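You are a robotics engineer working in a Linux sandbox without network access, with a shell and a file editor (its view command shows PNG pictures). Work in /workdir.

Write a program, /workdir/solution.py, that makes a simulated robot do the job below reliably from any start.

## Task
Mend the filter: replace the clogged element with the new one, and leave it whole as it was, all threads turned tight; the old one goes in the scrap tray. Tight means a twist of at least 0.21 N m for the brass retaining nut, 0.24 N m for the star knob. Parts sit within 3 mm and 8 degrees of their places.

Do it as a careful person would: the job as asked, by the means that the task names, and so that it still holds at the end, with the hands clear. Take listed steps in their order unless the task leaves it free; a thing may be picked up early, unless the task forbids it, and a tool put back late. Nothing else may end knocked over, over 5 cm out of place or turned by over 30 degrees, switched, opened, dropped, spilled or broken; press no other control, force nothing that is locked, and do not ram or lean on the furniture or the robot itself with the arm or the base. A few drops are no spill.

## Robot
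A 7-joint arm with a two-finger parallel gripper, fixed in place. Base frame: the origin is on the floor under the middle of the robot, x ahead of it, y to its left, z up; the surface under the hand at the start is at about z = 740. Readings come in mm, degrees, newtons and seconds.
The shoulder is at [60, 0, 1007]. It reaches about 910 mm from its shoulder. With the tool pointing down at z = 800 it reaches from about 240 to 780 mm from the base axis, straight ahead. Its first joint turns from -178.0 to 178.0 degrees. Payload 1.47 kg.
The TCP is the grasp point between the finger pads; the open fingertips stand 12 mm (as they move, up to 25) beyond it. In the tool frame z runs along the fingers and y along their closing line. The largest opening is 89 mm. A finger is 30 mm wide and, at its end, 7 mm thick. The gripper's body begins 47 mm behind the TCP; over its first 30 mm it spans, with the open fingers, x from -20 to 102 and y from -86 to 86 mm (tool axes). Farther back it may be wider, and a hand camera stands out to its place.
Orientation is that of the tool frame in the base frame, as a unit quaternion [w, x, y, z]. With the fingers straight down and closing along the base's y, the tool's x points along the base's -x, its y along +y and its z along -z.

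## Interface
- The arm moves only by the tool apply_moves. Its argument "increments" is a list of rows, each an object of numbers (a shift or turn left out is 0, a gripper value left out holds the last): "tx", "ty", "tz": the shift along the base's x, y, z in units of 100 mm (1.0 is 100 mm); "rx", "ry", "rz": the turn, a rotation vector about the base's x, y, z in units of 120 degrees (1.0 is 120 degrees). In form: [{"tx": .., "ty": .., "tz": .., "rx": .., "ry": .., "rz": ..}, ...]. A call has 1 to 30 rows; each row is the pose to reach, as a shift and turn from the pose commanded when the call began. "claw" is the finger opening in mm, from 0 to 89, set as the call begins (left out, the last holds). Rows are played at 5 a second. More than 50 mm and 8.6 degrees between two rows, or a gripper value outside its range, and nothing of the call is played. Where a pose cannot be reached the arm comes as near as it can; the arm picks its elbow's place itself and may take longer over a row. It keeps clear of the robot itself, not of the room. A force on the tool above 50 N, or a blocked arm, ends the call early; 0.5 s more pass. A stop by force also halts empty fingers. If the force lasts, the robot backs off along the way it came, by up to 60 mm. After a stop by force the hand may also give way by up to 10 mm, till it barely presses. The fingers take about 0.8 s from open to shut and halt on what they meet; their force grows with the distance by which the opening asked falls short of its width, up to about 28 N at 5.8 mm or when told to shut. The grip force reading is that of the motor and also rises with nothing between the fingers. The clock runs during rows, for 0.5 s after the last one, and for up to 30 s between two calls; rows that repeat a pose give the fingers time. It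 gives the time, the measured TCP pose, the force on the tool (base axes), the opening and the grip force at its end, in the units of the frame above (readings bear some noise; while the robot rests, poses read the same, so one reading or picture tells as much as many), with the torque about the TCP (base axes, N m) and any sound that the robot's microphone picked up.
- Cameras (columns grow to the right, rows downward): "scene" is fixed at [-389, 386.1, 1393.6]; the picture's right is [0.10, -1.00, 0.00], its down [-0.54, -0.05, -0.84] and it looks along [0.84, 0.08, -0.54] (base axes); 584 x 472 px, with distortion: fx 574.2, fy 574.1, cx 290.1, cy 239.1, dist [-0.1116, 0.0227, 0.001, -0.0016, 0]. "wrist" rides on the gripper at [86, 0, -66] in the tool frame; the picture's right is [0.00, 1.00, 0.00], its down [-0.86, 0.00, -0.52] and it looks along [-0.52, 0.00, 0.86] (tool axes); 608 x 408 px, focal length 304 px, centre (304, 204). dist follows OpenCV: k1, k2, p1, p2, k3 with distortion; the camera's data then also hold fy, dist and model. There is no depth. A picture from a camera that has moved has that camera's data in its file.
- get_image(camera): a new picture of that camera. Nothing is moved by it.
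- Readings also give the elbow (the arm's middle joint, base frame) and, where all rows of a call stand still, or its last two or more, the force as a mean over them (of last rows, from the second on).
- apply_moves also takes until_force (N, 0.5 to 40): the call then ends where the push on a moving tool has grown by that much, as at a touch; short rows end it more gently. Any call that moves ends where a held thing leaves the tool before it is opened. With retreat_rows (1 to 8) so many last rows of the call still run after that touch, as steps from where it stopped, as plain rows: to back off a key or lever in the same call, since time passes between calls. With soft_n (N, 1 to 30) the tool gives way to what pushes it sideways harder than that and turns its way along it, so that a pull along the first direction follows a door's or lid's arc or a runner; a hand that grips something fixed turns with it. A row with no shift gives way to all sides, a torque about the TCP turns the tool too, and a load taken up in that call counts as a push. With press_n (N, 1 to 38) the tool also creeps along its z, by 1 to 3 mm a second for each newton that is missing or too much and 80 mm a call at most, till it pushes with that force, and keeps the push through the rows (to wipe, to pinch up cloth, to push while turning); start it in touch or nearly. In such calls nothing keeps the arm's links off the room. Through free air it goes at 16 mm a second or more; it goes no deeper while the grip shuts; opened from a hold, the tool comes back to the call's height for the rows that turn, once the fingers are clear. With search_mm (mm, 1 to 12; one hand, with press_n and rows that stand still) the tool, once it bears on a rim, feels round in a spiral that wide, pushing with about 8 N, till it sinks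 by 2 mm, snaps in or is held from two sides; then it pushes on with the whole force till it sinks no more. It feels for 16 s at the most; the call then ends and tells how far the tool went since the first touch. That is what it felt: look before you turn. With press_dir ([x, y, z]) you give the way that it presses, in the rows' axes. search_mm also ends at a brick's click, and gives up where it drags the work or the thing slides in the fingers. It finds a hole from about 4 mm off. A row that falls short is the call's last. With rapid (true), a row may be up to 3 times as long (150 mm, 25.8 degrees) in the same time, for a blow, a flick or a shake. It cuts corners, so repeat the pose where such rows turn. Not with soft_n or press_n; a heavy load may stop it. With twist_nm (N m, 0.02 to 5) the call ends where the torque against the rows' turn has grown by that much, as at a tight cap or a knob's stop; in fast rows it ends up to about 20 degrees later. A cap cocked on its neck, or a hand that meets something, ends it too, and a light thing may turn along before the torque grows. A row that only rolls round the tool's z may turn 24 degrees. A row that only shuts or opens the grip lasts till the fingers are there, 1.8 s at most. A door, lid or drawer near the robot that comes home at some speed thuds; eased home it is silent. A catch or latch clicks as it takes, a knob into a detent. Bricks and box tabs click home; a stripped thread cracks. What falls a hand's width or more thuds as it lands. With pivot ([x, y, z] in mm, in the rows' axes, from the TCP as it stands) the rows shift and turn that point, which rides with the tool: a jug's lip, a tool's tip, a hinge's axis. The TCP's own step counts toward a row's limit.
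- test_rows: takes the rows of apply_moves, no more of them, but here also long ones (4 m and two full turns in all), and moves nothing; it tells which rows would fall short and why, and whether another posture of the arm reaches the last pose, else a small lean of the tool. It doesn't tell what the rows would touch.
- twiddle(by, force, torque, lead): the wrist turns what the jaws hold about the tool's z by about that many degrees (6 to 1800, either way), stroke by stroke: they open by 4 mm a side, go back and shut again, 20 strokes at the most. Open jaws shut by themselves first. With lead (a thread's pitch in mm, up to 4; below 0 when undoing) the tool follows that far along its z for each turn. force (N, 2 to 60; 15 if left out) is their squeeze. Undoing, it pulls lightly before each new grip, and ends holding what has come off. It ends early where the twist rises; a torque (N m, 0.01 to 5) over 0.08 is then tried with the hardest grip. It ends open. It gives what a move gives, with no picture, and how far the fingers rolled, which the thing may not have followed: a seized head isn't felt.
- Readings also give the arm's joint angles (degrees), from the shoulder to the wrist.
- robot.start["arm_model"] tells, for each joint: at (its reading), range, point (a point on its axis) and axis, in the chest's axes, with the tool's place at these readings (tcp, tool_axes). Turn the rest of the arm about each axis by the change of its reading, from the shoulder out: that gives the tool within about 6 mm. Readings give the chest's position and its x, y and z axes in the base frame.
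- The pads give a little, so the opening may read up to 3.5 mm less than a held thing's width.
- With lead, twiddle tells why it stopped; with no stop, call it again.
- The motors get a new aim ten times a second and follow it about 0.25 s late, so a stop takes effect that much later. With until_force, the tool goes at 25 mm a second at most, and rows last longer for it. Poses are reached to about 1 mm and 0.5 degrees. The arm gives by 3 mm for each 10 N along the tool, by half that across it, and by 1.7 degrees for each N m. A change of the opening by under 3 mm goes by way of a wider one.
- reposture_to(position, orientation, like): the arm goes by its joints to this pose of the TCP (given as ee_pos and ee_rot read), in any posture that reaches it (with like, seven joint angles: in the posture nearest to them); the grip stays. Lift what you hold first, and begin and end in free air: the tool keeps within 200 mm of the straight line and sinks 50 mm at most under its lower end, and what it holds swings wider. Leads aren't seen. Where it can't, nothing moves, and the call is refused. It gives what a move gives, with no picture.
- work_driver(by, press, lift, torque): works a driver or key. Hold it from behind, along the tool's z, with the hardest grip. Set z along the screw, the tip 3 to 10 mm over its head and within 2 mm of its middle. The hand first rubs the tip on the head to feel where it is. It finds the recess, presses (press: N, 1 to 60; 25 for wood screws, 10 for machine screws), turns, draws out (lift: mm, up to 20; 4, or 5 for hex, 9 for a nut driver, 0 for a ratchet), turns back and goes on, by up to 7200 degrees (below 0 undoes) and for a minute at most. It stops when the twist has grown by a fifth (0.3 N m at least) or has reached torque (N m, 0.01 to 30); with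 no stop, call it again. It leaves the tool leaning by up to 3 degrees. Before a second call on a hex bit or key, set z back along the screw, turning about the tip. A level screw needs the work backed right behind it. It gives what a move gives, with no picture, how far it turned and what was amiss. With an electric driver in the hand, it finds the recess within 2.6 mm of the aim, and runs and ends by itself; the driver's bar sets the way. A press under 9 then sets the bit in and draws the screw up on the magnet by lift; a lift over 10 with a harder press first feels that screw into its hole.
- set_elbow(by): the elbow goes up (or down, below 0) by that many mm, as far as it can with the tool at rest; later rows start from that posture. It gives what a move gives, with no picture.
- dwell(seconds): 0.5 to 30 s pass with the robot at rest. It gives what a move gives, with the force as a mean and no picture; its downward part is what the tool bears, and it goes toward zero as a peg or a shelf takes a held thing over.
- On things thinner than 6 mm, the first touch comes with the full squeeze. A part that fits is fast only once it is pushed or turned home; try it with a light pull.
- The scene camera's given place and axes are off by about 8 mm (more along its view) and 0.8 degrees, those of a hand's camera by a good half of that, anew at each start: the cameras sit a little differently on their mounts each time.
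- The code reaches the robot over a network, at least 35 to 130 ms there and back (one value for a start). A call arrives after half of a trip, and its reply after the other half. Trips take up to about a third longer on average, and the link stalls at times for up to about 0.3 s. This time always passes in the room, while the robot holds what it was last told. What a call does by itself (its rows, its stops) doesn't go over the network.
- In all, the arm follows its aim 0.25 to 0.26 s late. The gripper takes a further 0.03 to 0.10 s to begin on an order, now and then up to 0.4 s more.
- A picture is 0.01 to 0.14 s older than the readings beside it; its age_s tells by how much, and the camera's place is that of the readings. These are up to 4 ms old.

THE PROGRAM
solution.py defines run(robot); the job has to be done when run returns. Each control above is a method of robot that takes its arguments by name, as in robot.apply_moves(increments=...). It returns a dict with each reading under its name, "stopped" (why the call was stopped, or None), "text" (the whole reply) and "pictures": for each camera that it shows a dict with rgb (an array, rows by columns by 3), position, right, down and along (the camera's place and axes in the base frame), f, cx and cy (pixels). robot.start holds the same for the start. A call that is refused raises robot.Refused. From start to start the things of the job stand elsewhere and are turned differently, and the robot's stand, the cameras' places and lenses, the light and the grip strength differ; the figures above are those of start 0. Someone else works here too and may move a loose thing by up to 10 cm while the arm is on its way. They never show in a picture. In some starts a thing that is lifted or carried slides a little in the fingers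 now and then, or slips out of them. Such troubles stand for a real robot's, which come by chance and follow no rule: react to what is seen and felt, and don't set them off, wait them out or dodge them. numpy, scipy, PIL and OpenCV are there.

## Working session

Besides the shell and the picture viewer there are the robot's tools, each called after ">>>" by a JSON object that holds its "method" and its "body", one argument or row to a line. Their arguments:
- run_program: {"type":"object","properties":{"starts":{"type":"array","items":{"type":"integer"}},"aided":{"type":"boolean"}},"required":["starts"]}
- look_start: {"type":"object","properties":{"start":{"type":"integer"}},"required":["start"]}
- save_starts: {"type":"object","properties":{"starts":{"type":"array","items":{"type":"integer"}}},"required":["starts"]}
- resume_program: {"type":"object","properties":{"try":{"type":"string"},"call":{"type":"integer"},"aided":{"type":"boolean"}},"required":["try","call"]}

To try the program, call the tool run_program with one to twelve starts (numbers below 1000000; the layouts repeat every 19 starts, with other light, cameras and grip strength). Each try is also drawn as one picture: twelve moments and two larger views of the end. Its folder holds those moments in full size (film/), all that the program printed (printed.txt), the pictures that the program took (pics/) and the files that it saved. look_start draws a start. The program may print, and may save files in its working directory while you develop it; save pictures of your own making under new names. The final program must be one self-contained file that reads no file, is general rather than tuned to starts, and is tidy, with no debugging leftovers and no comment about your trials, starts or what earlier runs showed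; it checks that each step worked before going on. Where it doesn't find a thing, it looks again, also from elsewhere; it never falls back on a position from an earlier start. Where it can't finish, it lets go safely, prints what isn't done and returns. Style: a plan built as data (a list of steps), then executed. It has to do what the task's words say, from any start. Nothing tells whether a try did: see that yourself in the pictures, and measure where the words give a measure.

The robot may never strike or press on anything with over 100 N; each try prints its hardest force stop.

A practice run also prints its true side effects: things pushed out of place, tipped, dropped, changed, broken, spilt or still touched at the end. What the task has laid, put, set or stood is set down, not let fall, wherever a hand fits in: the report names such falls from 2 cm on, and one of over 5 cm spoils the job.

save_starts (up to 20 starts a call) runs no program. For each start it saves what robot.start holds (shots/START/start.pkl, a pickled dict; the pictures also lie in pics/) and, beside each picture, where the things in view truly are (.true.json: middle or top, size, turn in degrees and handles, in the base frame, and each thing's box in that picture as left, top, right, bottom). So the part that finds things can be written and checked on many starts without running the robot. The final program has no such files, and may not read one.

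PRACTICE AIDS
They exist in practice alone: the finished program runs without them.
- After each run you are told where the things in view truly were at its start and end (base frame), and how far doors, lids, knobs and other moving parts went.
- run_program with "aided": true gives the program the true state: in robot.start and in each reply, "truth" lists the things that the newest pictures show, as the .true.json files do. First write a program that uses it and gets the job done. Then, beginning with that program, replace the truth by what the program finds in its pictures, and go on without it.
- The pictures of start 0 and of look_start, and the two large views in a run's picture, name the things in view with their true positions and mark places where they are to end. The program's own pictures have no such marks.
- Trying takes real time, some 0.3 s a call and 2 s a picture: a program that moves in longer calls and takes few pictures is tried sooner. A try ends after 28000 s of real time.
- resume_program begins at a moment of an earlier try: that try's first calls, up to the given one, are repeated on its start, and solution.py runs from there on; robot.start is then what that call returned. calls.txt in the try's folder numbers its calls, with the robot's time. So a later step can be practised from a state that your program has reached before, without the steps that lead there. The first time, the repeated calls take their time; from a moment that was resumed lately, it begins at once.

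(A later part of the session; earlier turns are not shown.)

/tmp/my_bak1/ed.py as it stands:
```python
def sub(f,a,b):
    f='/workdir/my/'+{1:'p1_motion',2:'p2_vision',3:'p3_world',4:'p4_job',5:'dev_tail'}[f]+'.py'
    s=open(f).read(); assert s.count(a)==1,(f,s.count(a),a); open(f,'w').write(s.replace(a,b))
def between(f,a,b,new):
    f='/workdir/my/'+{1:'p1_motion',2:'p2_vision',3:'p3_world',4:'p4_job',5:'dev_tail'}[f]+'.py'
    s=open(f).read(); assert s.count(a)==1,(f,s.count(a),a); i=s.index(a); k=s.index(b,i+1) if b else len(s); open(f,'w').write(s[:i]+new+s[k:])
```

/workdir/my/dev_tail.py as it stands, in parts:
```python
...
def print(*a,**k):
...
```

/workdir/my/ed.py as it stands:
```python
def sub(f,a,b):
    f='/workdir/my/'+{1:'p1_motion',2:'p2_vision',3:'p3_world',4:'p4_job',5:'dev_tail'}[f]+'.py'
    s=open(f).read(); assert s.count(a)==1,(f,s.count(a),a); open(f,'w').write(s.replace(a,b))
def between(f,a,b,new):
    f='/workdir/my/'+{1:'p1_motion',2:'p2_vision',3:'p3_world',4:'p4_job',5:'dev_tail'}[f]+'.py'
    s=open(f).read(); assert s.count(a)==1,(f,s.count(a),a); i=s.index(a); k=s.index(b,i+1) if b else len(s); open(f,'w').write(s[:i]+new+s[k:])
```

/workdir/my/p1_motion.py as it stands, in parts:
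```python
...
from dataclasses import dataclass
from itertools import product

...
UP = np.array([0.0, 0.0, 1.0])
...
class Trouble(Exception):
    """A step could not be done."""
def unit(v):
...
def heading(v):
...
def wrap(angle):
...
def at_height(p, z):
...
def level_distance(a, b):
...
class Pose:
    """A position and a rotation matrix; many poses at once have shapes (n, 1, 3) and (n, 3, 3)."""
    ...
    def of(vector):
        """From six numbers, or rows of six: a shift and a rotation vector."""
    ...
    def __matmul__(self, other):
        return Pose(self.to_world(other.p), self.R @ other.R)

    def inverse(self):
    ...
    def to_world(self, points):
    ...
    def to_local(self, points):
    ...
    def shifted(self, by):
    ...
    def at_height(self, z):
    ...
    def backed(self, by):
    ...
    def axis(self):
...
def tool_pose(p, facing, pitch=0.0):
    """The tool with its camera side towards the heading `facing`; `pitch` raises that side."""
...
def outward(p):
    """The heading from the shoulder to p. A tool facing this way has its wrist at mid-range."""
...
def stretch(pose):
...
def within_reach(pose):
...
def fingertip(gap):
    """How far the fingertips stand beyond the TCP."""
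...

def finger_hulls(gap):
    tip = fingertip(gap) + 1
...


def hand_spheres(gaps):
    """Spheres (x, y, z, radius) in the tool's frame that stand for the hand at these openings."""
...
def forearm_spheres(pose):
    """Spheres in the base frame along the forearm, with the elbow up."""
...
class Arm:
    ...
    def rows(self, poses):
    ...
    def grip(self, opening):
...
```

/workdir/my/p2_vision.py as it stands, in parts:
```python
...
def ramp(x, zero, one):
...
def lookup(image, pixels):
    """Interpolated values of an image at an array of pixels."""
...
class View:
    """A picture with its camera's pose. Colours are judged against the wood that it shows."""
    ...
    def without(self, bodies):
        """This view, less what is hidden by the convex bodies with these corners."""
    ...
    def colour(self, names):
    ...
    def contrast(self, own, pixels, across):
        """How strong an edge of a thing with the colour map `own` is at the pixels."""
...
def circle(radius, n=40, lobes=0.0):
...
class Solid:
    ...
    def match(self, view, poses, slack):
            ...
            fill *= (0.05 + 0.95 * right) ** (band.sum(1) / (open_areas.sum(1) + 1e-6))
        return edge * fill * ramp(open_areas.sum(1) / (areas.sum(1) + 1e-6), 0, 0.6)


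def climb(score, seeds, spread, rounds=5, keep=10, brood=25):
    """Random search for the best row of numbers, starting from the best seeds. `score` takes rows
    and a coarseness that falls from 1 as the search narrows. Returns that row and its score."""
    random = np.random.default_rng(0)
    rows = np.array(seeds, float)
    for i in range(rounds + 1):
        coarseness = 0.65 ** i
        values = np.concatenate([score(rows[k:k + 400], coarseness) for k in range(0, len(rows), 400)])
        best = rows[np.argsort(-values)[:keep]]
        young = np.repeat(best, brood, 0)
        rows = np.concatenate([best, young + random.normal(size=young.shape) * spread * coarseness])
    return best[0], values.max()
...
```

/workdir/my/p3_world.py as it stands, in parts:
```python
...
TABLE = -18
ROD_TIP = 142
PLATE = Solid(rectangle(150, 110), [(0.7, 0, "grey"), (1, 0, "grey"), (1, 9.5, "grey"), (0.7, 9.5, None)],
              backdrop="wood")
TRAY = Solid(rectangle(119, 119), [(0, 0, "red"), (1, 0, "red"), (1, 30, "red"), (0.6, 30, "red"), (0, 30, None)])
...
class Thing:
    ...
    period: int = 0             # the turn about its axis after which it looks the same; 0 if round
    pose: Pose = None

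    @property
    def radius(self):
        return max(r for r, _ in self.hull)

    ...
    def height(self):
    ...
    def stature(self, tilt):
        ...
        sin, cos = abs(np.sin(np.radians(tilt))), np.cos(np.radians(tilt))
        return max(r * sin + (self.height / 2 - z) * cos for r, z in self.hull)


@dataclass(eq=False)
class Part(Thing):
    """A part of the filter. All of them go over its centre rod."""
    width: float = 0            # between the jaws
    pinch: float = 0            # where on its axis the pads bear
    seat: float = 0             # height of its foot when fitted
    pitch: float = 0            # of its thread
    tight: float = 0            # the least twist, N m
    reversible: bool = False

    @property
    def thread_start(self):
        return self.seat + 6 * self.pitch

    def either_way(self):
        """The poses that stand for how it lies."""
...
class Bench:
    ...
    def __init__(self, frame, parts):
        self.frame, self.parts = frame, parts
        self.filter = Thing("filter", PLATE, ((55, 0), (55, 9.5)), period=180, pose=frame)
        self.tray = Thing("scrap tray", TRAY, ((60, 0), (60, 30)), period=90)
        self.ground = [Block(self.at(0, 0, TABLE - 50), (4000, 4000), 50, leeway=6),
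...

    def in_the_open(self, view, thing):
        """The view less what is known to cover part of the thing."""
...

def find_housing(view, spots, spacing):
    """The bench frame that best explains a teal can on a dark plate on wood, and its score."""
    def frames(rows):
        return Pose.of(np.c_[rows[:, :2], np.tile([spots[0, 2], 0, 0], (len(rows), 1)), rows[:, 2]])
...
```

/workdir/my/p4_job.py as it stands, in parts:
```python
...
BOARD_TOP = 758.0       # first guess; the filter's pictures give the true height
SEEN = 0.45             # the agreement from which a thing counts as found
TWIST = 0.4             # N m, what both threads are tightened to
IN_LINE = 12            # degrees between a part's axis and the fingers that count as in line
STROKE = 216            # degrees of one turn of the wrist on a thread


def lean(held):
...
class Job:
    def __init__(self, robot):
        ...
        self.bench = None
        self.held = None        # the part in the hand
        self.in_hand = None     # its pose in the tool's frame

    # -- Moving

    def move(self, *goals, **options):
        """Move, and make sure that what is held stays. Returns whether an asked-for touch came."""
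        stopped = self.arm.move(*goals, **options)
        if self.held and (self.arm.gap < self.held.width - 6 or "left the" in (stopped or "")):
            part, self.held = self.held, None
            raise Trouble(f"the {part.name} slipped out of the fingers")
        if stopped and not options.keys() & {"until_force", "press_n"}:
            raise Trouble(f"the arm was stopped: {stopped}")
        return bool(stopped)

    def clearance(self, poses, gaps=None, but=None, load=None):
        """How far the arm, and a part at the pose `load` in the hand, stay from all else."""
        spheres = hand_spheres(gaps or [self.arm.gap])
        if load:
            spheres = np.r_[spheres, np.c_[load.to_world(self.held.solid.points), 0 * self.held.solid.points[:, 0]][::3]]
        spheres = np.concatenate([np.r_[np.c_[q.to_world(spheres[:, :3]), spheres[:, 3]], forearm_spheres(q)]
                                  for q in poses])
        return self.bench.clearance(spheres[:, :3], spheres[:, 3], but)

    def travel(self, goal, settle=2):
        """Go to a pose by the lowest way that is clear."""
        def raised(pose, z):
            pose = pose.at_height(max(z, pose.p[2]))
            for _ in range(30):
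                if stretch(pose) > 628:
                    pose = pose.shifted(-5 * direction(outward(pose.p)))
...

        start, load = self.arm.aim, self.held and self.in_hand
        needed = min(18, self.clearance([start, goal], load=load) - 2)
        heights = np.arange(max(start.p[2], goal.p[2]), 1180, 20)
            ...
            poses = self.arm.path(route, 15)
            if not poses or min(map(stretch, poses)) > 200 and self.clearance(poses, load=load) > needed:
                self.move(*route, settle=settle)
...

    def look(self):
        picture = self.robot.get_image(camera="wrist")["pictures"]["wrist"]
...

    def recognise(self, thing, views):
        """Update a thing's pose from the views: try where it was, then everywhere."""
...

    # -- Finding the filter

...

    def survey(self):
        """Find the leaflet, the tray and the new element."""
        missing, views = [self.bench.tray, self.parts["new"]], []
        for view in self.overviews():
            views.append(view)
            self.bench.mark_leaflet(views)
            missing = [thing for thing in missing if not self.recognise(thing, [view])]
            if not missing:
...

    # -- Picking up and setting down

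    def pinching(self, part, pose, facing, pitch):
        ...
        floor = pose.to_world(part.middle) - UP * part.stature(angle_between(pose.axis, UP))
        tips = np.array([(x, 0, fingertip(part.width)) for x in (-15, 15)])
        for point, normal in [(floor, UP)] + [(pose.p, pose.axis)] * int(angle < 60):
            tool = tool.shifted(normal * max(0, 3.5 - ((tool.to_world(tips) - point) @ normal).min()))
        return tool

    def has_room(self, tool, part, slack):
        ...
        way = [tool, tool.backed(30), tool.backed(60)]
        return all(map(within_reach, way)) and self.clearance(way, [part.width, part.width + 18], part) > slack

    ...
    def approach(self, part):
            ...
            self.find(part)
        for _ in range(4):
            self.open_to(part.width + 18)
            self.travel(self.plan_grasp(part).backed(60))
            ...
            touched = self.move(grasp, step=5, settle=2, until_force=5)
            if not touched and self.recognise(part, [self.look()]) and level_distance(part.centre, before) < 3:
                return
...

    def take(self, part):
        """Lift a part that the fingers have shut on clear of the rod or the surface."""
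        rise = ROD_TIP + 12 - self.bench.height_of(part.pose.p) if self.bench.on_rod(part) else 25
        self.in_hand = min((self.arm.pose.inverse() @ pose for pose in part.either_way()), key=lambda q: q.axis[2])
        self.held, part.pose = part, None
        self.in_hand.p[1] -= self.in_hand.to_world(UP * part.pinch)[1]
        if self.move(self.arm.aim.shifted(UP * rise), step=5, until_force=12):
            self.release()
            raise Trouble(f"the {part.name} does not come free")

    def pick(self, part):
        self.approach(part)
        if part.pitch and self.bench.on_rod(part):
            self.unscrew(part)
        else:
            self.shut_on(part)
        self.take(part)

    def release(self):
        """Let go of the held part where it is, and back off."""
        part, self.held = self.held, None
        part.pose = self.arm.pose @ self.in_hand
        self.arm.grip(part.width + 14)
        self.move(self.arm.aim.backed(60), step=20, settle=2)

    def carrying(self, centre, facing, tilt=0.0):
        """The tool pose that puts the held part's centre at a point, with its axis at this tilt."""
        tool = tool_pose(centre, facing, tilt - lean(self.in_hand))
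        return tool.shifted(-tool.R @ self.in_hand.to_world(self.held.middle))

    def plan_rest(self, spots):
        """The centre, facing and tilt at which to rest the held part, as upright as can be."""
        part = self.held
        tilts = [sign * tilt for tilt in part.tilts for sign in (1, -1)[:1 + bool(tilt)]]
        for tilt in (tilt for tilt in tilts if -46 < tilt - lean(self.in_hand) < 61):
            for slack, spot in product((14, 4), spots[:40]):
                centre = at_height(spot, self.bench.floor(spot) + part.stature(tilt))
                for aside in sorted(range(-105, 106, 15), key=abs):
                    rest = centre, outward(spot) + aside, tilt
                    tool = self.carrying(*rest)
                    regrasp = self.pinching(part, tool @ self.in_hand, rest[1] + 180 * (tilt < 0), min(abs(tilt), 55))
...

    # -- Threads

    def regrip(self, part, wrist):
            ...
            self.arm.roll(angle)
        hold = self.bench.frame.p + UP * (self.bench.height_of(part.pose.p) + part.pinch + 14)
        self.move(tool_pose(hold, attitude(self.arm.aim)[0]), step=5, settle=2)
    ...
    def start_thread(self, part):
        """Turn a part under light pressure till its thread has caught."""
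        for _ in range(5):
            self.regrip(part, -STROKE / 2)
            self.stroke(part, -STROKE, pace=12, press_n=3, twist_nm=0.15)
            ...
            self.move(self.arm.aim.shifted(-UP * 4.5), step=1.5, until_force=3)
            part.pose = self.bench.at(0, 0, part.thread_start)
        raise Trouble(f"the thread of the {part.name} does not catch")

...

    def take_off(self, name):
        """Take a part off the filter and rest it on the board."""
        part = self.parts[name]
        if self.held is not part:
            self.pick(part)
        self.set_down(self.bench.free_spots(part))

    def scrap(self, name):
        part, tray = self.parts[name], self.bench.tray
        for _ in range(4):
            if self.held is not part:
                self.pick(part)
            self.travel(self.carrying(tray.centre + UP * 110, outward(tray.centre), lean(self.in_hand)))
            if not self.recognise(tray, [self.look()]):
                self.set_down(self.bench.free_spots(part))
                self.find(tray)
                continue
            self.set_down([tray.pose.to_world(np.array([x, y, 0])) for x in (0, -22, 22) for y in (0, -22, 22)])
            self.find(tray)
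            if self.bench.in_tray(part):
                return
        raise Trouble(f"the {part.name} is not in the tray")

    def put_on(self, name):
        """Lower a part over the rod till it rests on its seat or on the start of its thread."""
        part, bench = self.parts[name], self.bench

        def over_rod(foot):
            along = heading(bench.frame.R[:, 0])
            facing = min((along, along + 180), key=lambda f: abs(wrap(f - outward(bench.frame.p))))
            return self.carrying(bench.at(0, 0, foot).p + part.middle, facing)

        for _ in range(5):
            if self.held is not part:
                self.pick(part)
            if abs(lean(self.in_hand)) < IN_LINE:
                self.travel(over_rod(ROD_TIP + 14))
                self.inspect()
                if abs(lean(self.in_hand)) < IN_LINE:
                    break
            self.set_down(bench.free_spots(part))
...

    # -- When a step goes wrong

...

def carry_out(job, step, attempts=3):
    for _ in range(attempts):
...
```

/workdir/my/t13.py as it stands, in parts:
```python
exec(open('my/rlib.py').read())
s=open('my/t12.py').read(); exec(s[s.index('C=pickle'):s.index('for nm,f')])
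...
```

```bash
cd /workdir; cp -r my /tmp/my_bak2; cat > /tmp/e.py <<'EOF'
exec(open('/workdir/my/ed.py').read())
sub(2,'''        return edge * fill * ramp(open_areas.sum(1) / (areas.sum(1) + 1e-6), 0, 0.6)
''','''        return edge * fill * ramp(open_areas.sum(1) / (areas.sum(1) + 1e-6), 0, 0.6)

    def sharpness(self, view, pose):
        """The share of the contour at this pose that lies on a crisp edge running the same way."""
        _, pixels, normals, lengths = self.contour(view, view.camera.inverse() @ pose)
        if len(pixels) == 0:
            return 0.0
        own, offsets = view.colour(self.border), np.arange(-3, 3.1, 0.5)
        across = view.contrast(own, pixels[:, None] + offsets[:, None] * normals[:, None], normals[:, None])
        along = view.contrast(own, pixels, normals[:, ::-1] * [1, -1])[0 if False else ...]
        on, beside = across[:, abs(offsets) < 0.6].max(1), across[:, abs(offsets) > 1.4].mean(1)
        lengths = lengths * lookup(view.clear, pixels)
        return lengths @ (ramp(on / (beside + 0.03), 1, 2) * ramp(on / (along + 0.02), 1, 3)) / (lengths.sum() + 5)
'''.replace('[0 if False else ...]',''))

sub(3,'''    pose: Pose = None

    @property
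    def radius''','''    riders: tuple = ()          # corners of convex bodies on it that hide part of its solid
    pose: Pose = None

    @property
    def radius''')
sub(3,'''ROD_TIP = 142
''','''ROD_TIP = 142
SEEN = 0.45             # the score from which a thing counts as found
''')
sub(3,'''        self.filter = Thing("filter", PLATE, ((55, 0), (55, 9.5)), period=180, pose=frame)
''','''        riders = [np.array(list(product((-x, x), (-y, y), (10, top))))
                  for x, y, top in ((38, 38, 33), (66, 8, 30), (26, 26, 130))]
        self.filter = Thing("filter", PLATE, ((55, 0), (55, 9.5)), period=180, riders=riders, pose=frame)
''')
between(3,'    def in_the_open','\n\ndef find_housing','''    def in_sight(self, eye, points, but):
        """Which of the points, of shape (n, 1, 3), no bulky thing hides from the eye."""
        rays = points + unit(eye - points) * np.arange(0, 200, 20)[:, None]
        return np.min([b.gap(rays).min(1) for b in self.obstacles(but) if b.height > 30 and b.bulky], axis=0) > 0

    def agreement(self, thing, poses, view, slack):
        """How well the view shows the thing at each of the poses that have room and are in sight."""
        centres = poses.to_world(thing.middle[None])
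        room = np.min([b.gap(centres)[:, 0] for b in self.obstacles(thing)], axis=0)
        possible = (room > min(map(thing.stature, thing.tilts)) - 2) & self.in_sight(view.camera.p, centres, thing)
        return thing.solid.match(view, poses, slack) * possible

    def search(self, thing, view, spots, spacing):
        """The likeliest pose near any of the spots for each way that a thing can rest."""
        tint = view.colour(thing.solid.colours) * view.clear
        for tilt in thing.tilts:
            period = 360 if tilt % 180 else thing.period
            headings = np.arange(0, period, min(24, period / 5)) if period else [0]
            centres = self.resting(thing, spots, tilt).to_world(thing.middle[None])
            around = centres + np.c_[circle(0.6 * thing.radius, 6), np.zeros(6)]
            likely = lookup(tint, view.pixels(view.camera.to_local(around))).mean(1) > 0.3
            seeds = [(x, y, h) for x, y, _ in spots[likely] for h in headings]
            if seeds:
                row, _ = climb(
                    lambda rows, coarse: self.agreement(thing, self.resting(thing, rows, tilt), view, spacing * coarse),
                    seeds, (spacing / 2, spacing / 2, 8 if period else 0))
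                yield self.resting(thing, row[None], tilt)[0]

    def search_near(self, thing, view):
        """The likeliest pose of a thing that has at most been pushed a little."""
        view = thing.unhidden(view, thing.pose)
        seeds = list(product(range(-16, 17, 4), range(-16, 17, 4), (-12, 0, 12)))
        row, _ = climb(lambda rows, coarse: thing.solid.match(view, thing.pushed(thing.pose, rows), 4 * coarse),
                       seeds, (2, 2, 6))
        return thing.pushed(thing.pose, row)

    def search_rod(self, part, view):
        """The likeliest pose of a part on the rod."""
        def poses(rows):
            zero = np.zeros((len(rows), 2))
            return Pose.of(np.c_[zero, np.maximum(rows[:, 0], part.seat), zero, rows[:, 1]]).shifted(self.rod(0))

        seeds = [(z, spin) for z in range(int(part.seat), ROD_TIP + 2, 3) for spin in range(0, part.period + 1, 12)]
        row, _ = climb(lambda rows, coarse: part.solid.match(view, poses(rows), 3 * coarse),
                       seeds, (1.5, 6 if part.period else 0))
        return poses(row[None])[0]

    def best_guess(self, thing, views, spots, spacing):
        """The score and the pose that best explain the views, of all near the spots."""
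        poses = [pose for view in views for pose in self.search(thing, view, spots, spacing)]
        if thing in self.parts and level_distance(spots.T, self.rod(0)).min() < spacing:
            poses += [self.search_rod(thing, view) for view in views]
        return max((thing.judge(pose, views) for pose in poses), key=lambda find: find[0], default=(0, None))

    def recognise(self, thing, view):
        """Whether the view shows a thing about where and as it was. If so, its pose is updated."""
        if thing.pose is None or self.on_rod(thing) and not self.recognise(self.filter, view):
            return False
        search = self.search_rod if self.on_rod(thing) else self.search_near
        score, pose = thing.judge(search(thing, view), [view])
        if score > SEEN:
            self.put(thing, pose)
        return score > SEEN
''')
sub(3,'''        return max(r * sin + (self.height / 2 - z) * cos for r, z in self.hull)
''','''        return max(r * sin + (self.height / 2 - z) * cos for r, z in self.hull)

    def pushed(self, pose, rows):
        """Its pose after a level shift and a turn about its centre, from rows of x, y and angle."""
        centre, moves = pose.to_world(self.middle), np.insert(rows, [2, 2, 2], 0, axis=-1)
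        return Pose.of(moves).shifted(centre) @ pose.shifted(-centre)

    def unhidden(self, view, pose):
        return view.without([pose.to_world(rider) for rider in self.riders])

    def judge(self, pose, views):
        """Fit a rough pose to the pictures' edges. Returns a score from 0 to 1 and the fitted pose."""
        views = [self.unhidden(view, pose) for view in views]
        x, _ = fit_edges([self.solid], views, lambda x, view: view.camera.inverse() @ self.pushed(pose, x), (2, 2, 3))
        fitted, as_batch = self.pushed(pose, x), self.pushed(pose, x[None])
        scores = [self.solid.match(view, as_batch, 0.5)[0] * self.solid.sharpness(view, fitted) for view in views]
        return np.prod(scores) ** (0.5 / len(views)), fitted
''')
EOF
python3 /tmp/e.py
cat > my/t14.py <<'EOF'
# near recognition on saved events: prior = truth-like stored pose
exec(open('my/rlib.py').read())
import collections
R=collections.defaultdict(list); L=[]
for run in sys.argv[1:]:
  for run in glob.glob('runs/'+run):
    for f,k in events(run,'recognise'):
        j,v,d=restore(f,True); th=j.things[k]; b=j.bench; t=d['truth'].get(NAMES[k])
        if th.pose is None or t is None: continue
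        if k!='tray' and abs(abs(90-th.tilt)-abs(90-t['tilt']))>20: continue
        rod=b.on_rod(th)
        if rod:
            s,p=b.filter.judge(b.search_near(b.filter,v),[v]); b.put(b.filter,p); R['filter'].append((s,level_distance(p.p,t['centre']),f,'filter',p))
        elif k!='tray':
            tl=min(th.tilts,key=lambda x:abs(x-th.tilt)); h=heading(th.pose.axis) if tl%180 else heading(th.pose.R[:,0]); th.pose=b.resting(th,np.array([[*th.centre[:2],h]]),tl)[0]
        s,p=th.judge((b.search_rod if rod else b.search_near)(th,v),[v]); c=p.to_world(th.middle)
        R[k+'_rod'*int(rod)].append((s,level_distance(c,t['centre']),f,k,p))
for k,r in sorted(R.items()):
    print(k,len(r),'score',np.percentile([x[0] for x in r],[0,5,25,50]),'err',np.percentile([x[1] for x in r],[50,90,100]))
for s,e,f,k,p in sorted(sum(R.values(),[]),key=lambda x:x[0])[:24]:
    j,v,d=restore(f,True); L.append(label(crop(d['rgb'],v,[(j.things[k].solid,p)],240),f"{f[7:-4].replace('start','')} {k} {s:.2f} e{e:.1f}"))
sheet(L,6)
EOF
time python3 my/t14.py '015_*' '014_*'
```

```text
Traceback (most recent call last):
  File "/workdir/my/t14.py", line 13, in <module>
    s,p=b.filter.judge(b.search_near(b.filter,v),[v]); b.put(b.filter,p); R['filter'].append((s,level_distance(p.p,t['centre']),f,'filter',p))
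                       ~~~~~~~~~~~~~^^^^^^^^^^^^
  File "<string>", line 279, in search_near
  File "<string>", line 176, in climb
  File "<string>", line 279, in <lambda>
  File "<string>", line 141, in match
  File "<string>", line 132, in contour
IndexError: index 112 is out of bounds for axis 0 with size 100

real	0m1.701s
user	0m1.342s
sys	0m0.351s
```

View /workdir/my/v.png

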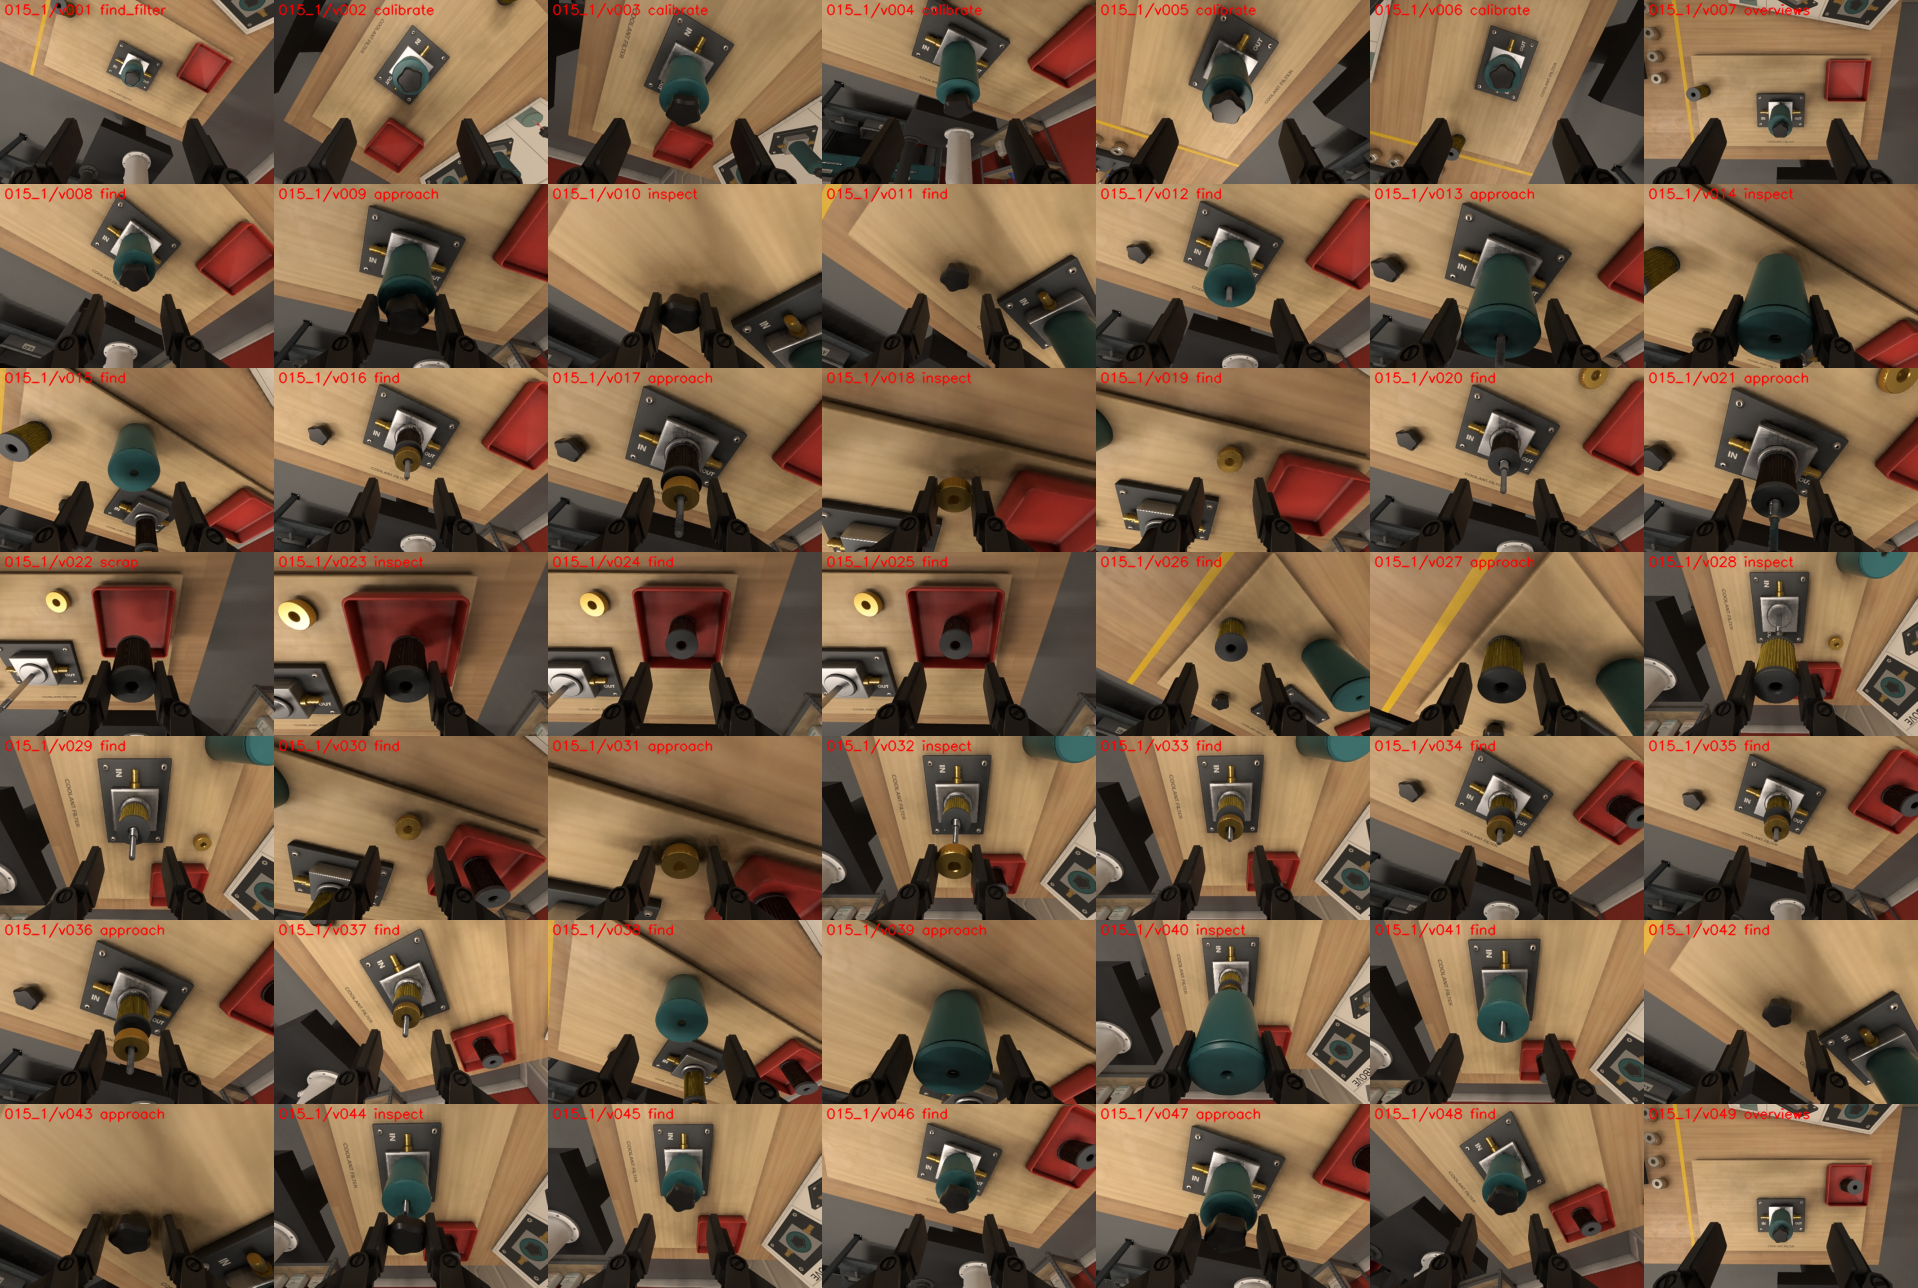

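```bash
cd /workdir; cat > /tmp/e.py <<'EOF'
exec(open('/workdir/my/ed.py').read())
sub(1,'''        return Pose(self.to_world(other.p), self.R @ other.R)''','''        return Pose(self.to_world(np.array(other.p, ndmin=self.R.ndim - 1)), self.R @ other.R)''')
EOF
python3 /tmp/e.py; rm my/v.png; time python3 my/t14.py '015_*' '014_*'
```

```text
cover 21 score [0.58 0.67 0.74 0.79] err [0.57 1.28 1.72]
cover_rod 24 score [0.59 0.62 0.7  0.77] err [0.48 0.87 0.96]
filter 142 score [0.52 0.68 0.82 0.87] err [0.6  1.01 1.6 ]
knob 21 score [0.65 0.68 0.72 0.75] err [0.44 0.69 0.9 ]
knob_rod 46 score [0.64 0.68 0.76 0.85] err [0.45 0.93 1.68]
new 96 score [0.57 0.66 0.72 0.79] err [0.8  1.54 2.42]
new_rod 8 score [0.57 0.57 0.58 0.6 ] err [0.3  0.61 0.72]
nut 50 score [0.37 0.38 0.59 0.78] err [0.83 5.74 7.4 ]
nut_rod 46 score [0.43 0.67 0.75 0.77] err [0.51 0.83 1.81]
old 15 score [0.76 0.76 0.78 0.81] err [0.58 1.76 2.25]
old_rod 18 score [0.68 0.69 0.7  0.72] err [0.49 0.68 0.86]
tray 24 score [0.57 0.59 0.64 0.7 ] err [1.57 3.64 4.12]
real	1m42.675s
user	1m40.955s
sys	0m1.611s
```

View /workdir/my/v.png

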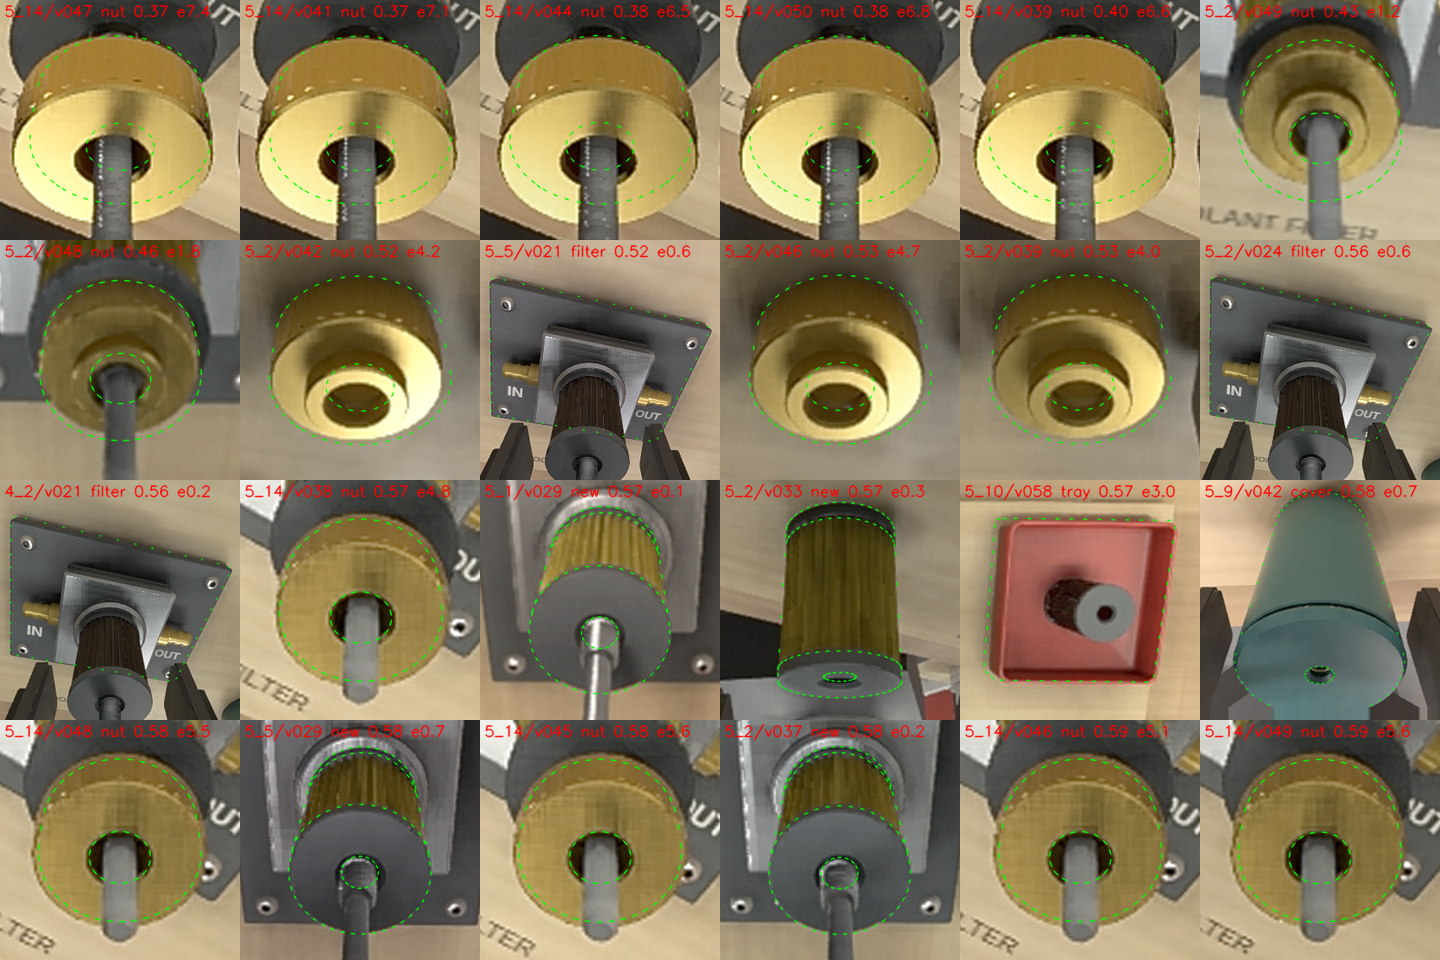

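```bash
cd /workdir; cat > /tmp/e.py <<'EOF'
exec(open('/workdir/my/ed.py').read())
sub(2,"(areas.sum(1) + 1e-6), 0, 0.6)","(areas.sum(1) + 1e-6), 0, 0.5)")
sub(3,"SEEN = 0.45             # the score from which a thing counts as found\n",
 "LIKELY = 0.4            # the score from which a thing counts as being where it was\nSURE = 0.5              # the score from which it counts as found in a new place\n")
sub(3,'''        if score > SEEN:
            self.put(thing, pose)
        return score > SEEN''','''        if score > LIKELY:
            self.put(thing, pose)
        return score > LIKELY''')
sub(4,"SEEN = 0.45             # the agreement from which a thing counts as found\n","")
sub(4,'''STROKE = 216            # degrees of one turn of the wrist on a thread
''','''STROKE = 216            # degrees of one turn of the wrist on a thread
NUDGES = [(0, 0), (0, 0), *circle(1.1, 5), (0, 0), *circle(2.1, 9)]     # where a part feels for the rod
''')
between(4,'''        self.held = None        # the part in the hand''','''    def travel''','''        self.held = None        # the part in the hand
        self.in_hand = None     # its pose in the tool's frame

    @property
    def load(self):
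        """The held part's pose."""
        return self.arm.pose @ self.in_hand

    # -- Moving

    def move(self, *goals, **options):
        """Move, and make sure that what is held stays. Returns whether an asked-for touch came."""
        stopped = self.arm.move(*goals, **options)
        if self.held and (self.arm.gap < self.held.width - 8 or "left the" in (stopped or "")):
            part, self.held = self.held, None
            raise Trouble(f"the {part.name} slipped out of the fingers")
        if stopped and "until_force" not in options:
            raise Trouble(f"the arm was stopped: {stopped}")
        return bool(stopped)

    def clearance(self, poses, gaps=None, but=None, loaded=True):
        """How far the arm, and what it holds, stay from all else at these poses."""
        spheres = hand_spheres(gaps or [self.arm.gap])
        if self.held and loaded:
            spheres = np.r_[spheres, np.insert(self.in_hand.to_world(self.held.solid.points[::3]), 3, 0, axis=1)]
        spheres = np.concatenate([np.r_[np.c_[q.to_world(spheres[:, :3]), spheres[:, 3]], forearm_spheres(q)]
                                  for q in poses])
        return self.bench.clearance(spheres[:, :3], spheres[:, 3], but)

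''')
sub(4,'''        start, load = self.arm.aim, self.held and self.in_hand
        needed = min(18, self.clearance([start, goal], load=load) - 2)''','''        start = self.arm.aim
        needed = min(18, self.clearance([start, goal]) - 2)''')
sub(4,"self.clearance(poses, load=load) > needed","self.clearance(poses) > needed")
between(4,'''    def look(self):''','''    # -- Finding the filter''','''    def picture(self):
        """The hand camera's view, less the fingers."""
        tool = self.arm.pose
        view = View(self.robot.get_image(camera="wrist")["pictures"]["wrist"], tool @ self.mount, tool)
        return view.without([tool.to_world(finger) for finger in finger_hulls(self.arm.gap)])

    def look(self):
        """The hand camera's view past the fingers and what they hold."""
        return self.picture().without([self.held.corners(self.load)] if self.held else [])

    def views(self, wishes, but=None):
        """Pictures from those viewpoints, each a target, distance, facing and pitch, that can be had."""
        if not self.held:
            self.open_to(89)
        sight = self.mount.to_world(unit(np.array([0, -0.3 * bool(self.held), 1])) * [[1], [0]])
        for target, distance, facing, wished in wishes:
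            for pitch in sorted(range(0, 41, 10), key=lambda pitch: abs(pitch - wished)):
                pose = tool_pose(target, facing, pitch)
                pose = pose.shifted(-pose.R @ (sight[1] + distance * (sight[0] - sight[1])))
                if (within_reach(pose) and stretch(pose) > 300 and self.clearance([pose]) > 25
                        and (not but or self.bench.in_sight((pose @ self.mount).p, target[None, None], but))):
                    self.travel(pose)
                    yield self.look()
                    break

    def overviews(self):
        """Pictures of the bench from one side after the other."""
        away = heading(self.bench.frame.R[:, 1])
        return self.views((self.bench.at(x, y, 0).p, distance, away + aside, 20) for x, y, distance, aside in (
            (0, 60, 430, 0), (-170, 110, 330, 35), (170, 60, 330, -35), (-120, -40, 330, -70),
            (120, -40, 330, 70), (0, 170, 330, 0), (-200, 200, 330, 90), (200, 200, 330, -90)))

    def examine(self, thing, point):
        """Look at a point from two sides. Returns whether the thing is there; if so, notes how it lies."""
        views = []
        for side in (1, -1):
            wishes = ((point, distance + 2 * thing.radius, outward(point) + side * aside, 0)
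                      for aside, distance in product((80, 110, 50, 20), (150, 220)))
            views += islice(self.views(wishes, thing), 1)
        spots = point + [(x, y, 0) for x, y in product(range(-20, 21, 5), repeat=2)]
        score, pose = self.bench.best_guess(thing, views, spots, 5)
        if score > SURE:
            self.bench.put(thing, pose)
        return score > SURE

    def seek(self, thing):
        """Search the whole bench for a thing, and examine whatever looks like it."""
        spacing = int(np.clip(thing.radius / 2.5, 7, 16))
        spots = self.bench.grid(range(-350, 371, spacing), range(-180, 361, spacing))
        for view in chain([self.look()], self.overviews()):
            score, pose = self.bench.best_guess(thing, [view], spots, spacing)
            if score > LIKELY:
                point = pose.to_world(thing.middle)
                if self.examine(thing, point):
                    return
                spots = spots[level_distance(spots.T, point) > 20]
        raise Trouble(f"the {thing.name} is nowhere to be seen")

    def find(self, thing):
        """Update a thing's pose from where the hand is; if it is not as it was, seek it."""
        if self.bench.recognise(thing, self.look()):
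            return
        if self.bench.on_rod(thing):
            self.find(self.bench.filter)
        self.seek(thing)

    def inspect(self):
        """Measure how the held part sits between the fingers. Unless it has plainly slid, what
        was known of that counts for much."""
        part, view = self.held, self.picture()
        pinch = self.in_hand.to_world(UP * part.pinch)

        def sitting(x):
            tilted = Pose.of(np.insert(x[..., :4], [3, 4], 0, axis=-1)).shifted(pinch)
            return tilted @ (self.in_hand.shifted(-pinch) @ Pose.of(np.insert(x[..., 4:], [0] * 5, 0, axis=-1)))

        def score(rows, coarse):
            usual = 1 - 0.1 * np.tanh(np.linalg.norm(rows[:, :4], axis=1) / 8)
            return usual * part.solid.match(view, view.tool @ sitting(rows), 2 * coarse)

        def fitted(row, spread):
            x, _ = fit_edges([part.solid], [view], lambda x, _: self.mount.inverse() @ sitting(row + x), spread, (3, 2))
            return score((row + x)[None], 0.25)[0] * part.solid.sharpness(view, view.tool @ sitting(row + x)), row + x

        seeds = list(product(range(-20, 21, 4), [0], range(-20, 21, 4), range(-24, 25, 8),
                             range(0, max(part.period, 1), 18)))
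        row, _ = climb(score, seeds, (2, 0.7 if part.period else 0.2, 2, 4, 8 if part.period else 0))
        slid, kept = fitted(row, (1, 0.5, 1, 1.5, 3)), fitted(row * [0, 0, 0, 0, 1], (0.7, 0.4, 0.2, 0.3, 3))
        value, row = slid if slid[0] > 1.2 * kept[0] else kept
        if value < 0.1:
            raise Trouble(f"the {part.name} does not sit well in the fingers")
        self.in_hand = sitting(row)

''')
between(4,'''    def survey(self):''','''    # -- Picking up''','''    def survey(self):
        """Find the leaflet, the tray and the new element."""
        self.bench.mark_leaflet(list(islice(self.overviews(), 1)))
        for thing in (self.parts["new"], self.bench.tray):
            self.find(thing)

''')
sub(4,"self.clearance(way, [part.width, part.width + 18], part) > slack","self.clearance(way, [part.width, part.width + 18], part, False) > slack")
sub(4,"if not touched and self.recognise(part, [self.look()]) and level_distance(part.centre, before) < 3:","if not touched and self.bench.recognise(part, self.look()) and level_distance(part.centre, before) < 3:")
sub(4,"        for _ in range(4):\n            self.open_to(part.width + 18)","        for _ in range(5):\n            self.open_to(part.width + 18)")
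between(4,'''    def take(self, part):''','''    # -- Threads''','''    def take(self, part):
        """Lift a part that the fingers have shut on clear of the rod or the surface."""
        rise = ROD_TIP + 12 - self.bench.height_of(part.pose.p) if self.bench.on_rod(part) else 25
        self.in_hand = min((self.arm.pose.inverse() @ pose for pose in part.either_way()), key=lambda q: q.axis[2])
        self.held, part.pose = part, None
        self.in_hand.p[1] -= self.in_hand.to_world(UP * part.pinch)[1]
        if self.move(self.arm.aim.shifted(UP * rise), step=5, until_force=12):
            self.move(self.arm.aim.shifted(-UP * rise), step=4, until_force=15)
            self.release(self.load)
            raise Trouble(f"the {part.name} does not come free")

    def pick(self, part):
        if self.held is part:
            return
        self.approach(part)
        if part.pitch and self.bench.on_rod(part):
            self.unscrew(part)
        else:
            self.shut_on(part)
        self.take(part)

    def release(self, pose):
        """Let go of the held part, which is to rest at this pose, back off and see where it is."""
        part, self.held = self.held, None
        part.pose = pose
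        self.arm.grip(part.width + 14)
        self.move(self.arm.aim.backed(60), step=20, settle=2)
        self.find(part)

    def carrying(self, centre, facing, tilt=0.0):
        """The tool pose that puts the held part's centre at a point, with its axis at this tilt."""
        tool = tool_pose(centre, facing, tilt - lean(self.in_hand))
        return tool.shifted(-tool.R @ self.in_hand.to_world(self.held.middle))

    def putting(self, spot, facing, tilt):
        """The tool pose at which the held part, or else a fingertip, meets the surface at a spot."""
        floor = self.bench.floor(spot)
        tool = self.carrying(at_height(spot, floor + self.held.stature(tilt)), facing, tilt)
        return tool.shifted(UP * max(0, floor - tool.to_world(fingertips(self.held.width))[:, 2].min()))

    def plan_rest(self, spots, for_good):
        """The spot, facing and tilt at which to rest the held part: as upright as can be and,
        unless it is to stay there, with room for a better hold."""
        part = self.held
        tilts = [sign * tilt for tilt in part.tilts if tilt % 90 == 0 for sign in (1, -1)[:1 + bool(tilt)]]
        for tilt in (tilt for tilt in tilts if -46 < tilt - lean(self.in_hand) < 61):
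            for slack, spot, aside in product((14, 4), spots[:40], sorted(range(-105, 106, 15), key=abs)):
                facing = outward(spot) + aside
                tool = self.putting(spot, facing, tilt)
                if not (self.has_room(tool.shifted(UP * 2.5), part, slack) and within_reach(tool.shifted(UP * 20))
                        and self.clearance([tool.shifted(UP * 5)]) > slack):
                    continue
                if tilt == 0 or for_good or self.has_room(
                        self.pinching(part, tool @ self.in_hand, facing + 180 * (tilt < 0), 60), part, slack):
                    return spot, facing, tilt
        raise Trouble(f"there is no place to set the {part.name} down")

    def set_down(self, spots, for_good=False):
        """Lower the held part onto the first of the spots that has room, till it touches."""
        part = self.held
        for _ in range(5):
            spot, facing, tilt = self.plan_rest(spots, for_good)
            self.travel(self.putting(spot, facing, tilt).shifted(UP * 25))
            self.inspect()
            if self.plan_rest(spots, for_good)[2] != tilt:
                continue
            goal = self.putting(spot, facing, tilt)
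            touched = (self.move(goal.shifted(UP * 8), step=5, until_force=3)
                       or self.move(goal.shifted(-UP * 8), step=2.5, until_force=3))
            if touched and self.arm.pose.p[2] < goal.p[2] + 6:
                turned = heading(self.load.axis if tilt % 180 else self.load.R[:, 0]) + 180 * (abs(tilt) == 180)
                self.release(self.bench.resting(part, np.array([[*spot[:2], turned]]), abs(tilt))[0])
                return
            self.move(self.arm.aim.shifted(UP * 30), step=20)
            before = self.in_hand.p
            self.inspect()
            if touched and np.linalg.norm(self.in_hand.p - before) < 4:
                spots = [other for other in spots if level_distance(other, spot) > part.radius]
        raise Trouble(f"the {part.name} finds no rest")

    # -- Putting a part on the rod

    def over_rod(self, foot):
        """The tool pose that holds the part on the rod's axis with its foot at this height."""
        along, rod = heading(self.bench.filter.pose.R[:, 0]), self.bench.rod(foot)
        facing = min((along, along + 180), key=lambda facing: abs(wrap(facing - outward(rod) - 10)))
        return self.carrying(rod + self.held.middle, facing)

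    def has_good_hold(self):
        """Whether the held part can be taken all the way down the rod as it sits in the fingers."""
        part = self.held
        return abs(lean(self.in_hand)) < IN_LINE and self.clearance(
            [self.over_rod(part.thread_start)], [part.width, part.width + 14], loaded=False) > 1.5

    def bring_over_rod(self, part):
        """Hold a part over the rod's tip, setting it down for a new hold as often as it takes."""
        for _ in range(8):
            self.pick(part)
            if self.has_good_hold():
                self.travel(self.over_rod(ROD_TIP + 14))
                self.inspect()
                self.find(self.bench.filter)
                if self.has_good_hold():
                    self.travel(self.over_rod(ROD_TIP + 14), settle=0)
                    return
            self.set_down(self.bench.free_spots(part))
        raise Trouble(f"the {part.name} does not get in line with the fingers")

    def lower_onto_rod(self, part):
        """Lower the part to its seat or its thread. Where it catches, measure again and try beside."""
        foot = ROD_TIP + 2
        for x, y in NUDGES:
            above = self.over_rod(foot + 3).shifted([x, y, 0])
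            rise = min(2 * level_distance(above.p, self.arm.aim.p), 20)
            if foot < ROD_TIP + 2 or rise > 8:
                above = above.shifted(UP * rise)
                self.move(self.arm.aim.at_height(above.p[2]), step=5, until_force=12)
            self.move(above, step=5, settle=2, until_force=8)
            goal = self.over_rod(part.thread_start - 4).shifted([x, y, 0])
            touched = self.move(goal, step=4 if goal.p[2] < above.p[2] - 30 else 2.5, until_force=7)
            self.inspect()
            self.bench.recognise(self.bench.filter, self.look())
            foot = self.bench.height_of(self.load.p)
            if touched and foot < part.thread_start + 2.5 and level_distance(self.load.p, self.bench.rod(0)) < 4:
                return
            if not self.has_good_hold():
                break
        self.move(self.arm.aim.shifted(UP * (ROD_TIP + 14 - foot)), step=5, until_force=15)
        raise Trouble(f"the {part.name} does not go over the rod")

''')
sub(4,'''        hold = self.bench.frame.p + UP * (self.bench.height_of(part.pose.p) + part.pinch + 14)''','''        hold = self.bench.rod(self.bench.height_of(part.pose.p) + part.pinch + 14)''')
sub(4,'''            part.pose = self.bench.at(0, 0, part.thread_start)
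''','''            part.pose = part.pose.at_height(self.bench.rod(part.thread_start)[2])
''')
between(4,'''    def take_off(self, name):''','''    # -- When a step''','''    def take_off(self, name):
        """Take a part off the filter and rest it on the board."""
        part = self.parts[name]
        self.pick(part)
        self.set_down(self.bench.free_spots(part))
        if self.bench.on_rod(part):
            raise Trouble(f"the {part.name} is still on the filter")

    def scrap(self, name):
        part, tray = self.parts[name], self.bench.tray
        try:
            self.pick(part)
        except Trouble:
            if part.pose is not None and self.bench.in_tray(part):
                return
            raise
        self.travel(self.carrying(tray.centre + UP * 110, outward(tray.centre), lean(self.in_hand)))
        self.find(tray)
        self.set_down([tray.pose.to_world(np.array([x, y, 0])) for x, y in product((0, -22, 22), repeat=2)], True)
        self.check_tray(name)

    def check_tray(self, name):
        part = self.parts[name]
        self.find(self.bench.tray)
        self.find(part)
        if not self.bench.in_tray(part):
            raise Trouble(f"the {part.name} is not in the tray")

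    def check_fitted(self, part, height):
        if not self.bench.on_rod(part) or self.bench.height_of(part.pose.p) > height + 3.5:
            raise Trouble(f"the {part.name} does not sit where it should on the filter")

    def put_on(self, name):
        """Lower a part over the rod till it rests on its seat or on the start of its thread."""
        part = self.parts[name]
        self.bring_over_rod(part)
        self.lower_onto_rod(part)
        self.release(self.load)
        self.check_fitted(part, part.thread_start)

    def screw_tight(self, name):
        part = self.parts[name]
        if not self.bench.on_rod(part):
            self.put_on(name)
        self.approach(part)
        self.check_fitted(part, part.thread_start)
        self.start_thread(part)
        self.run_down(part)
        self.tighten(part)
        self.arm.grip(part.width + 14)
        self.move(self.arm.aim.backed(60), step=20, settle=2)
        self.find(part)
        self.check_fitted(part, part.seat)

    def stand_back(self):
        """Leave the hand above the bench, and see from there that the old element is still in the tray."""
        next(self.overviews(), None)
        try:
            self.check_tray("old")
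        except Trouble:
            self.scrap("old")
        next(self.overviews(), None)

''')
sub(4,'''        tips = np.array([(x, 0, fingertip(part.width)) for x in (-15, 15)])
        for point, normal in [(floor, UP)] + [(pose.p, pose.axis)] * int(angle < 60):
            tool = tool.shifted(normal * max(0, 3.5 - ((tool.to_world(tips) - point) @ normal).min()))''','''        for point, normal in [(floor, UP)] + [(pose.p, pose.axis)] * int(angle < 60):
            tips = tool.to_world(fingertips(part.width))
            tool = tool.shifted(normal * max(0, 3.5 - ((tips - point) @ normal).min()))''')
sub(1,'''def finger_hulls(gap):''','''def fingertips(gap):
    """The two ends of the fingertips' edge, midway between the fingers."""
    return np.array([(x, 0, fingertip(gap)) for x in (-15, 15)])


def finger_hulls(gap):''')
sub(1,"from itertools import product","from itertools import chain, islice, product")
sub(4,"attempts=3","attempts=6")
EOF
python3 /tmp/e.py; grep -n "press_n" my/p4_job.py
```

```text
467:            self.stroke(part, -STROKE, pace=12, press_n=3, twist_nm=0.15)
```

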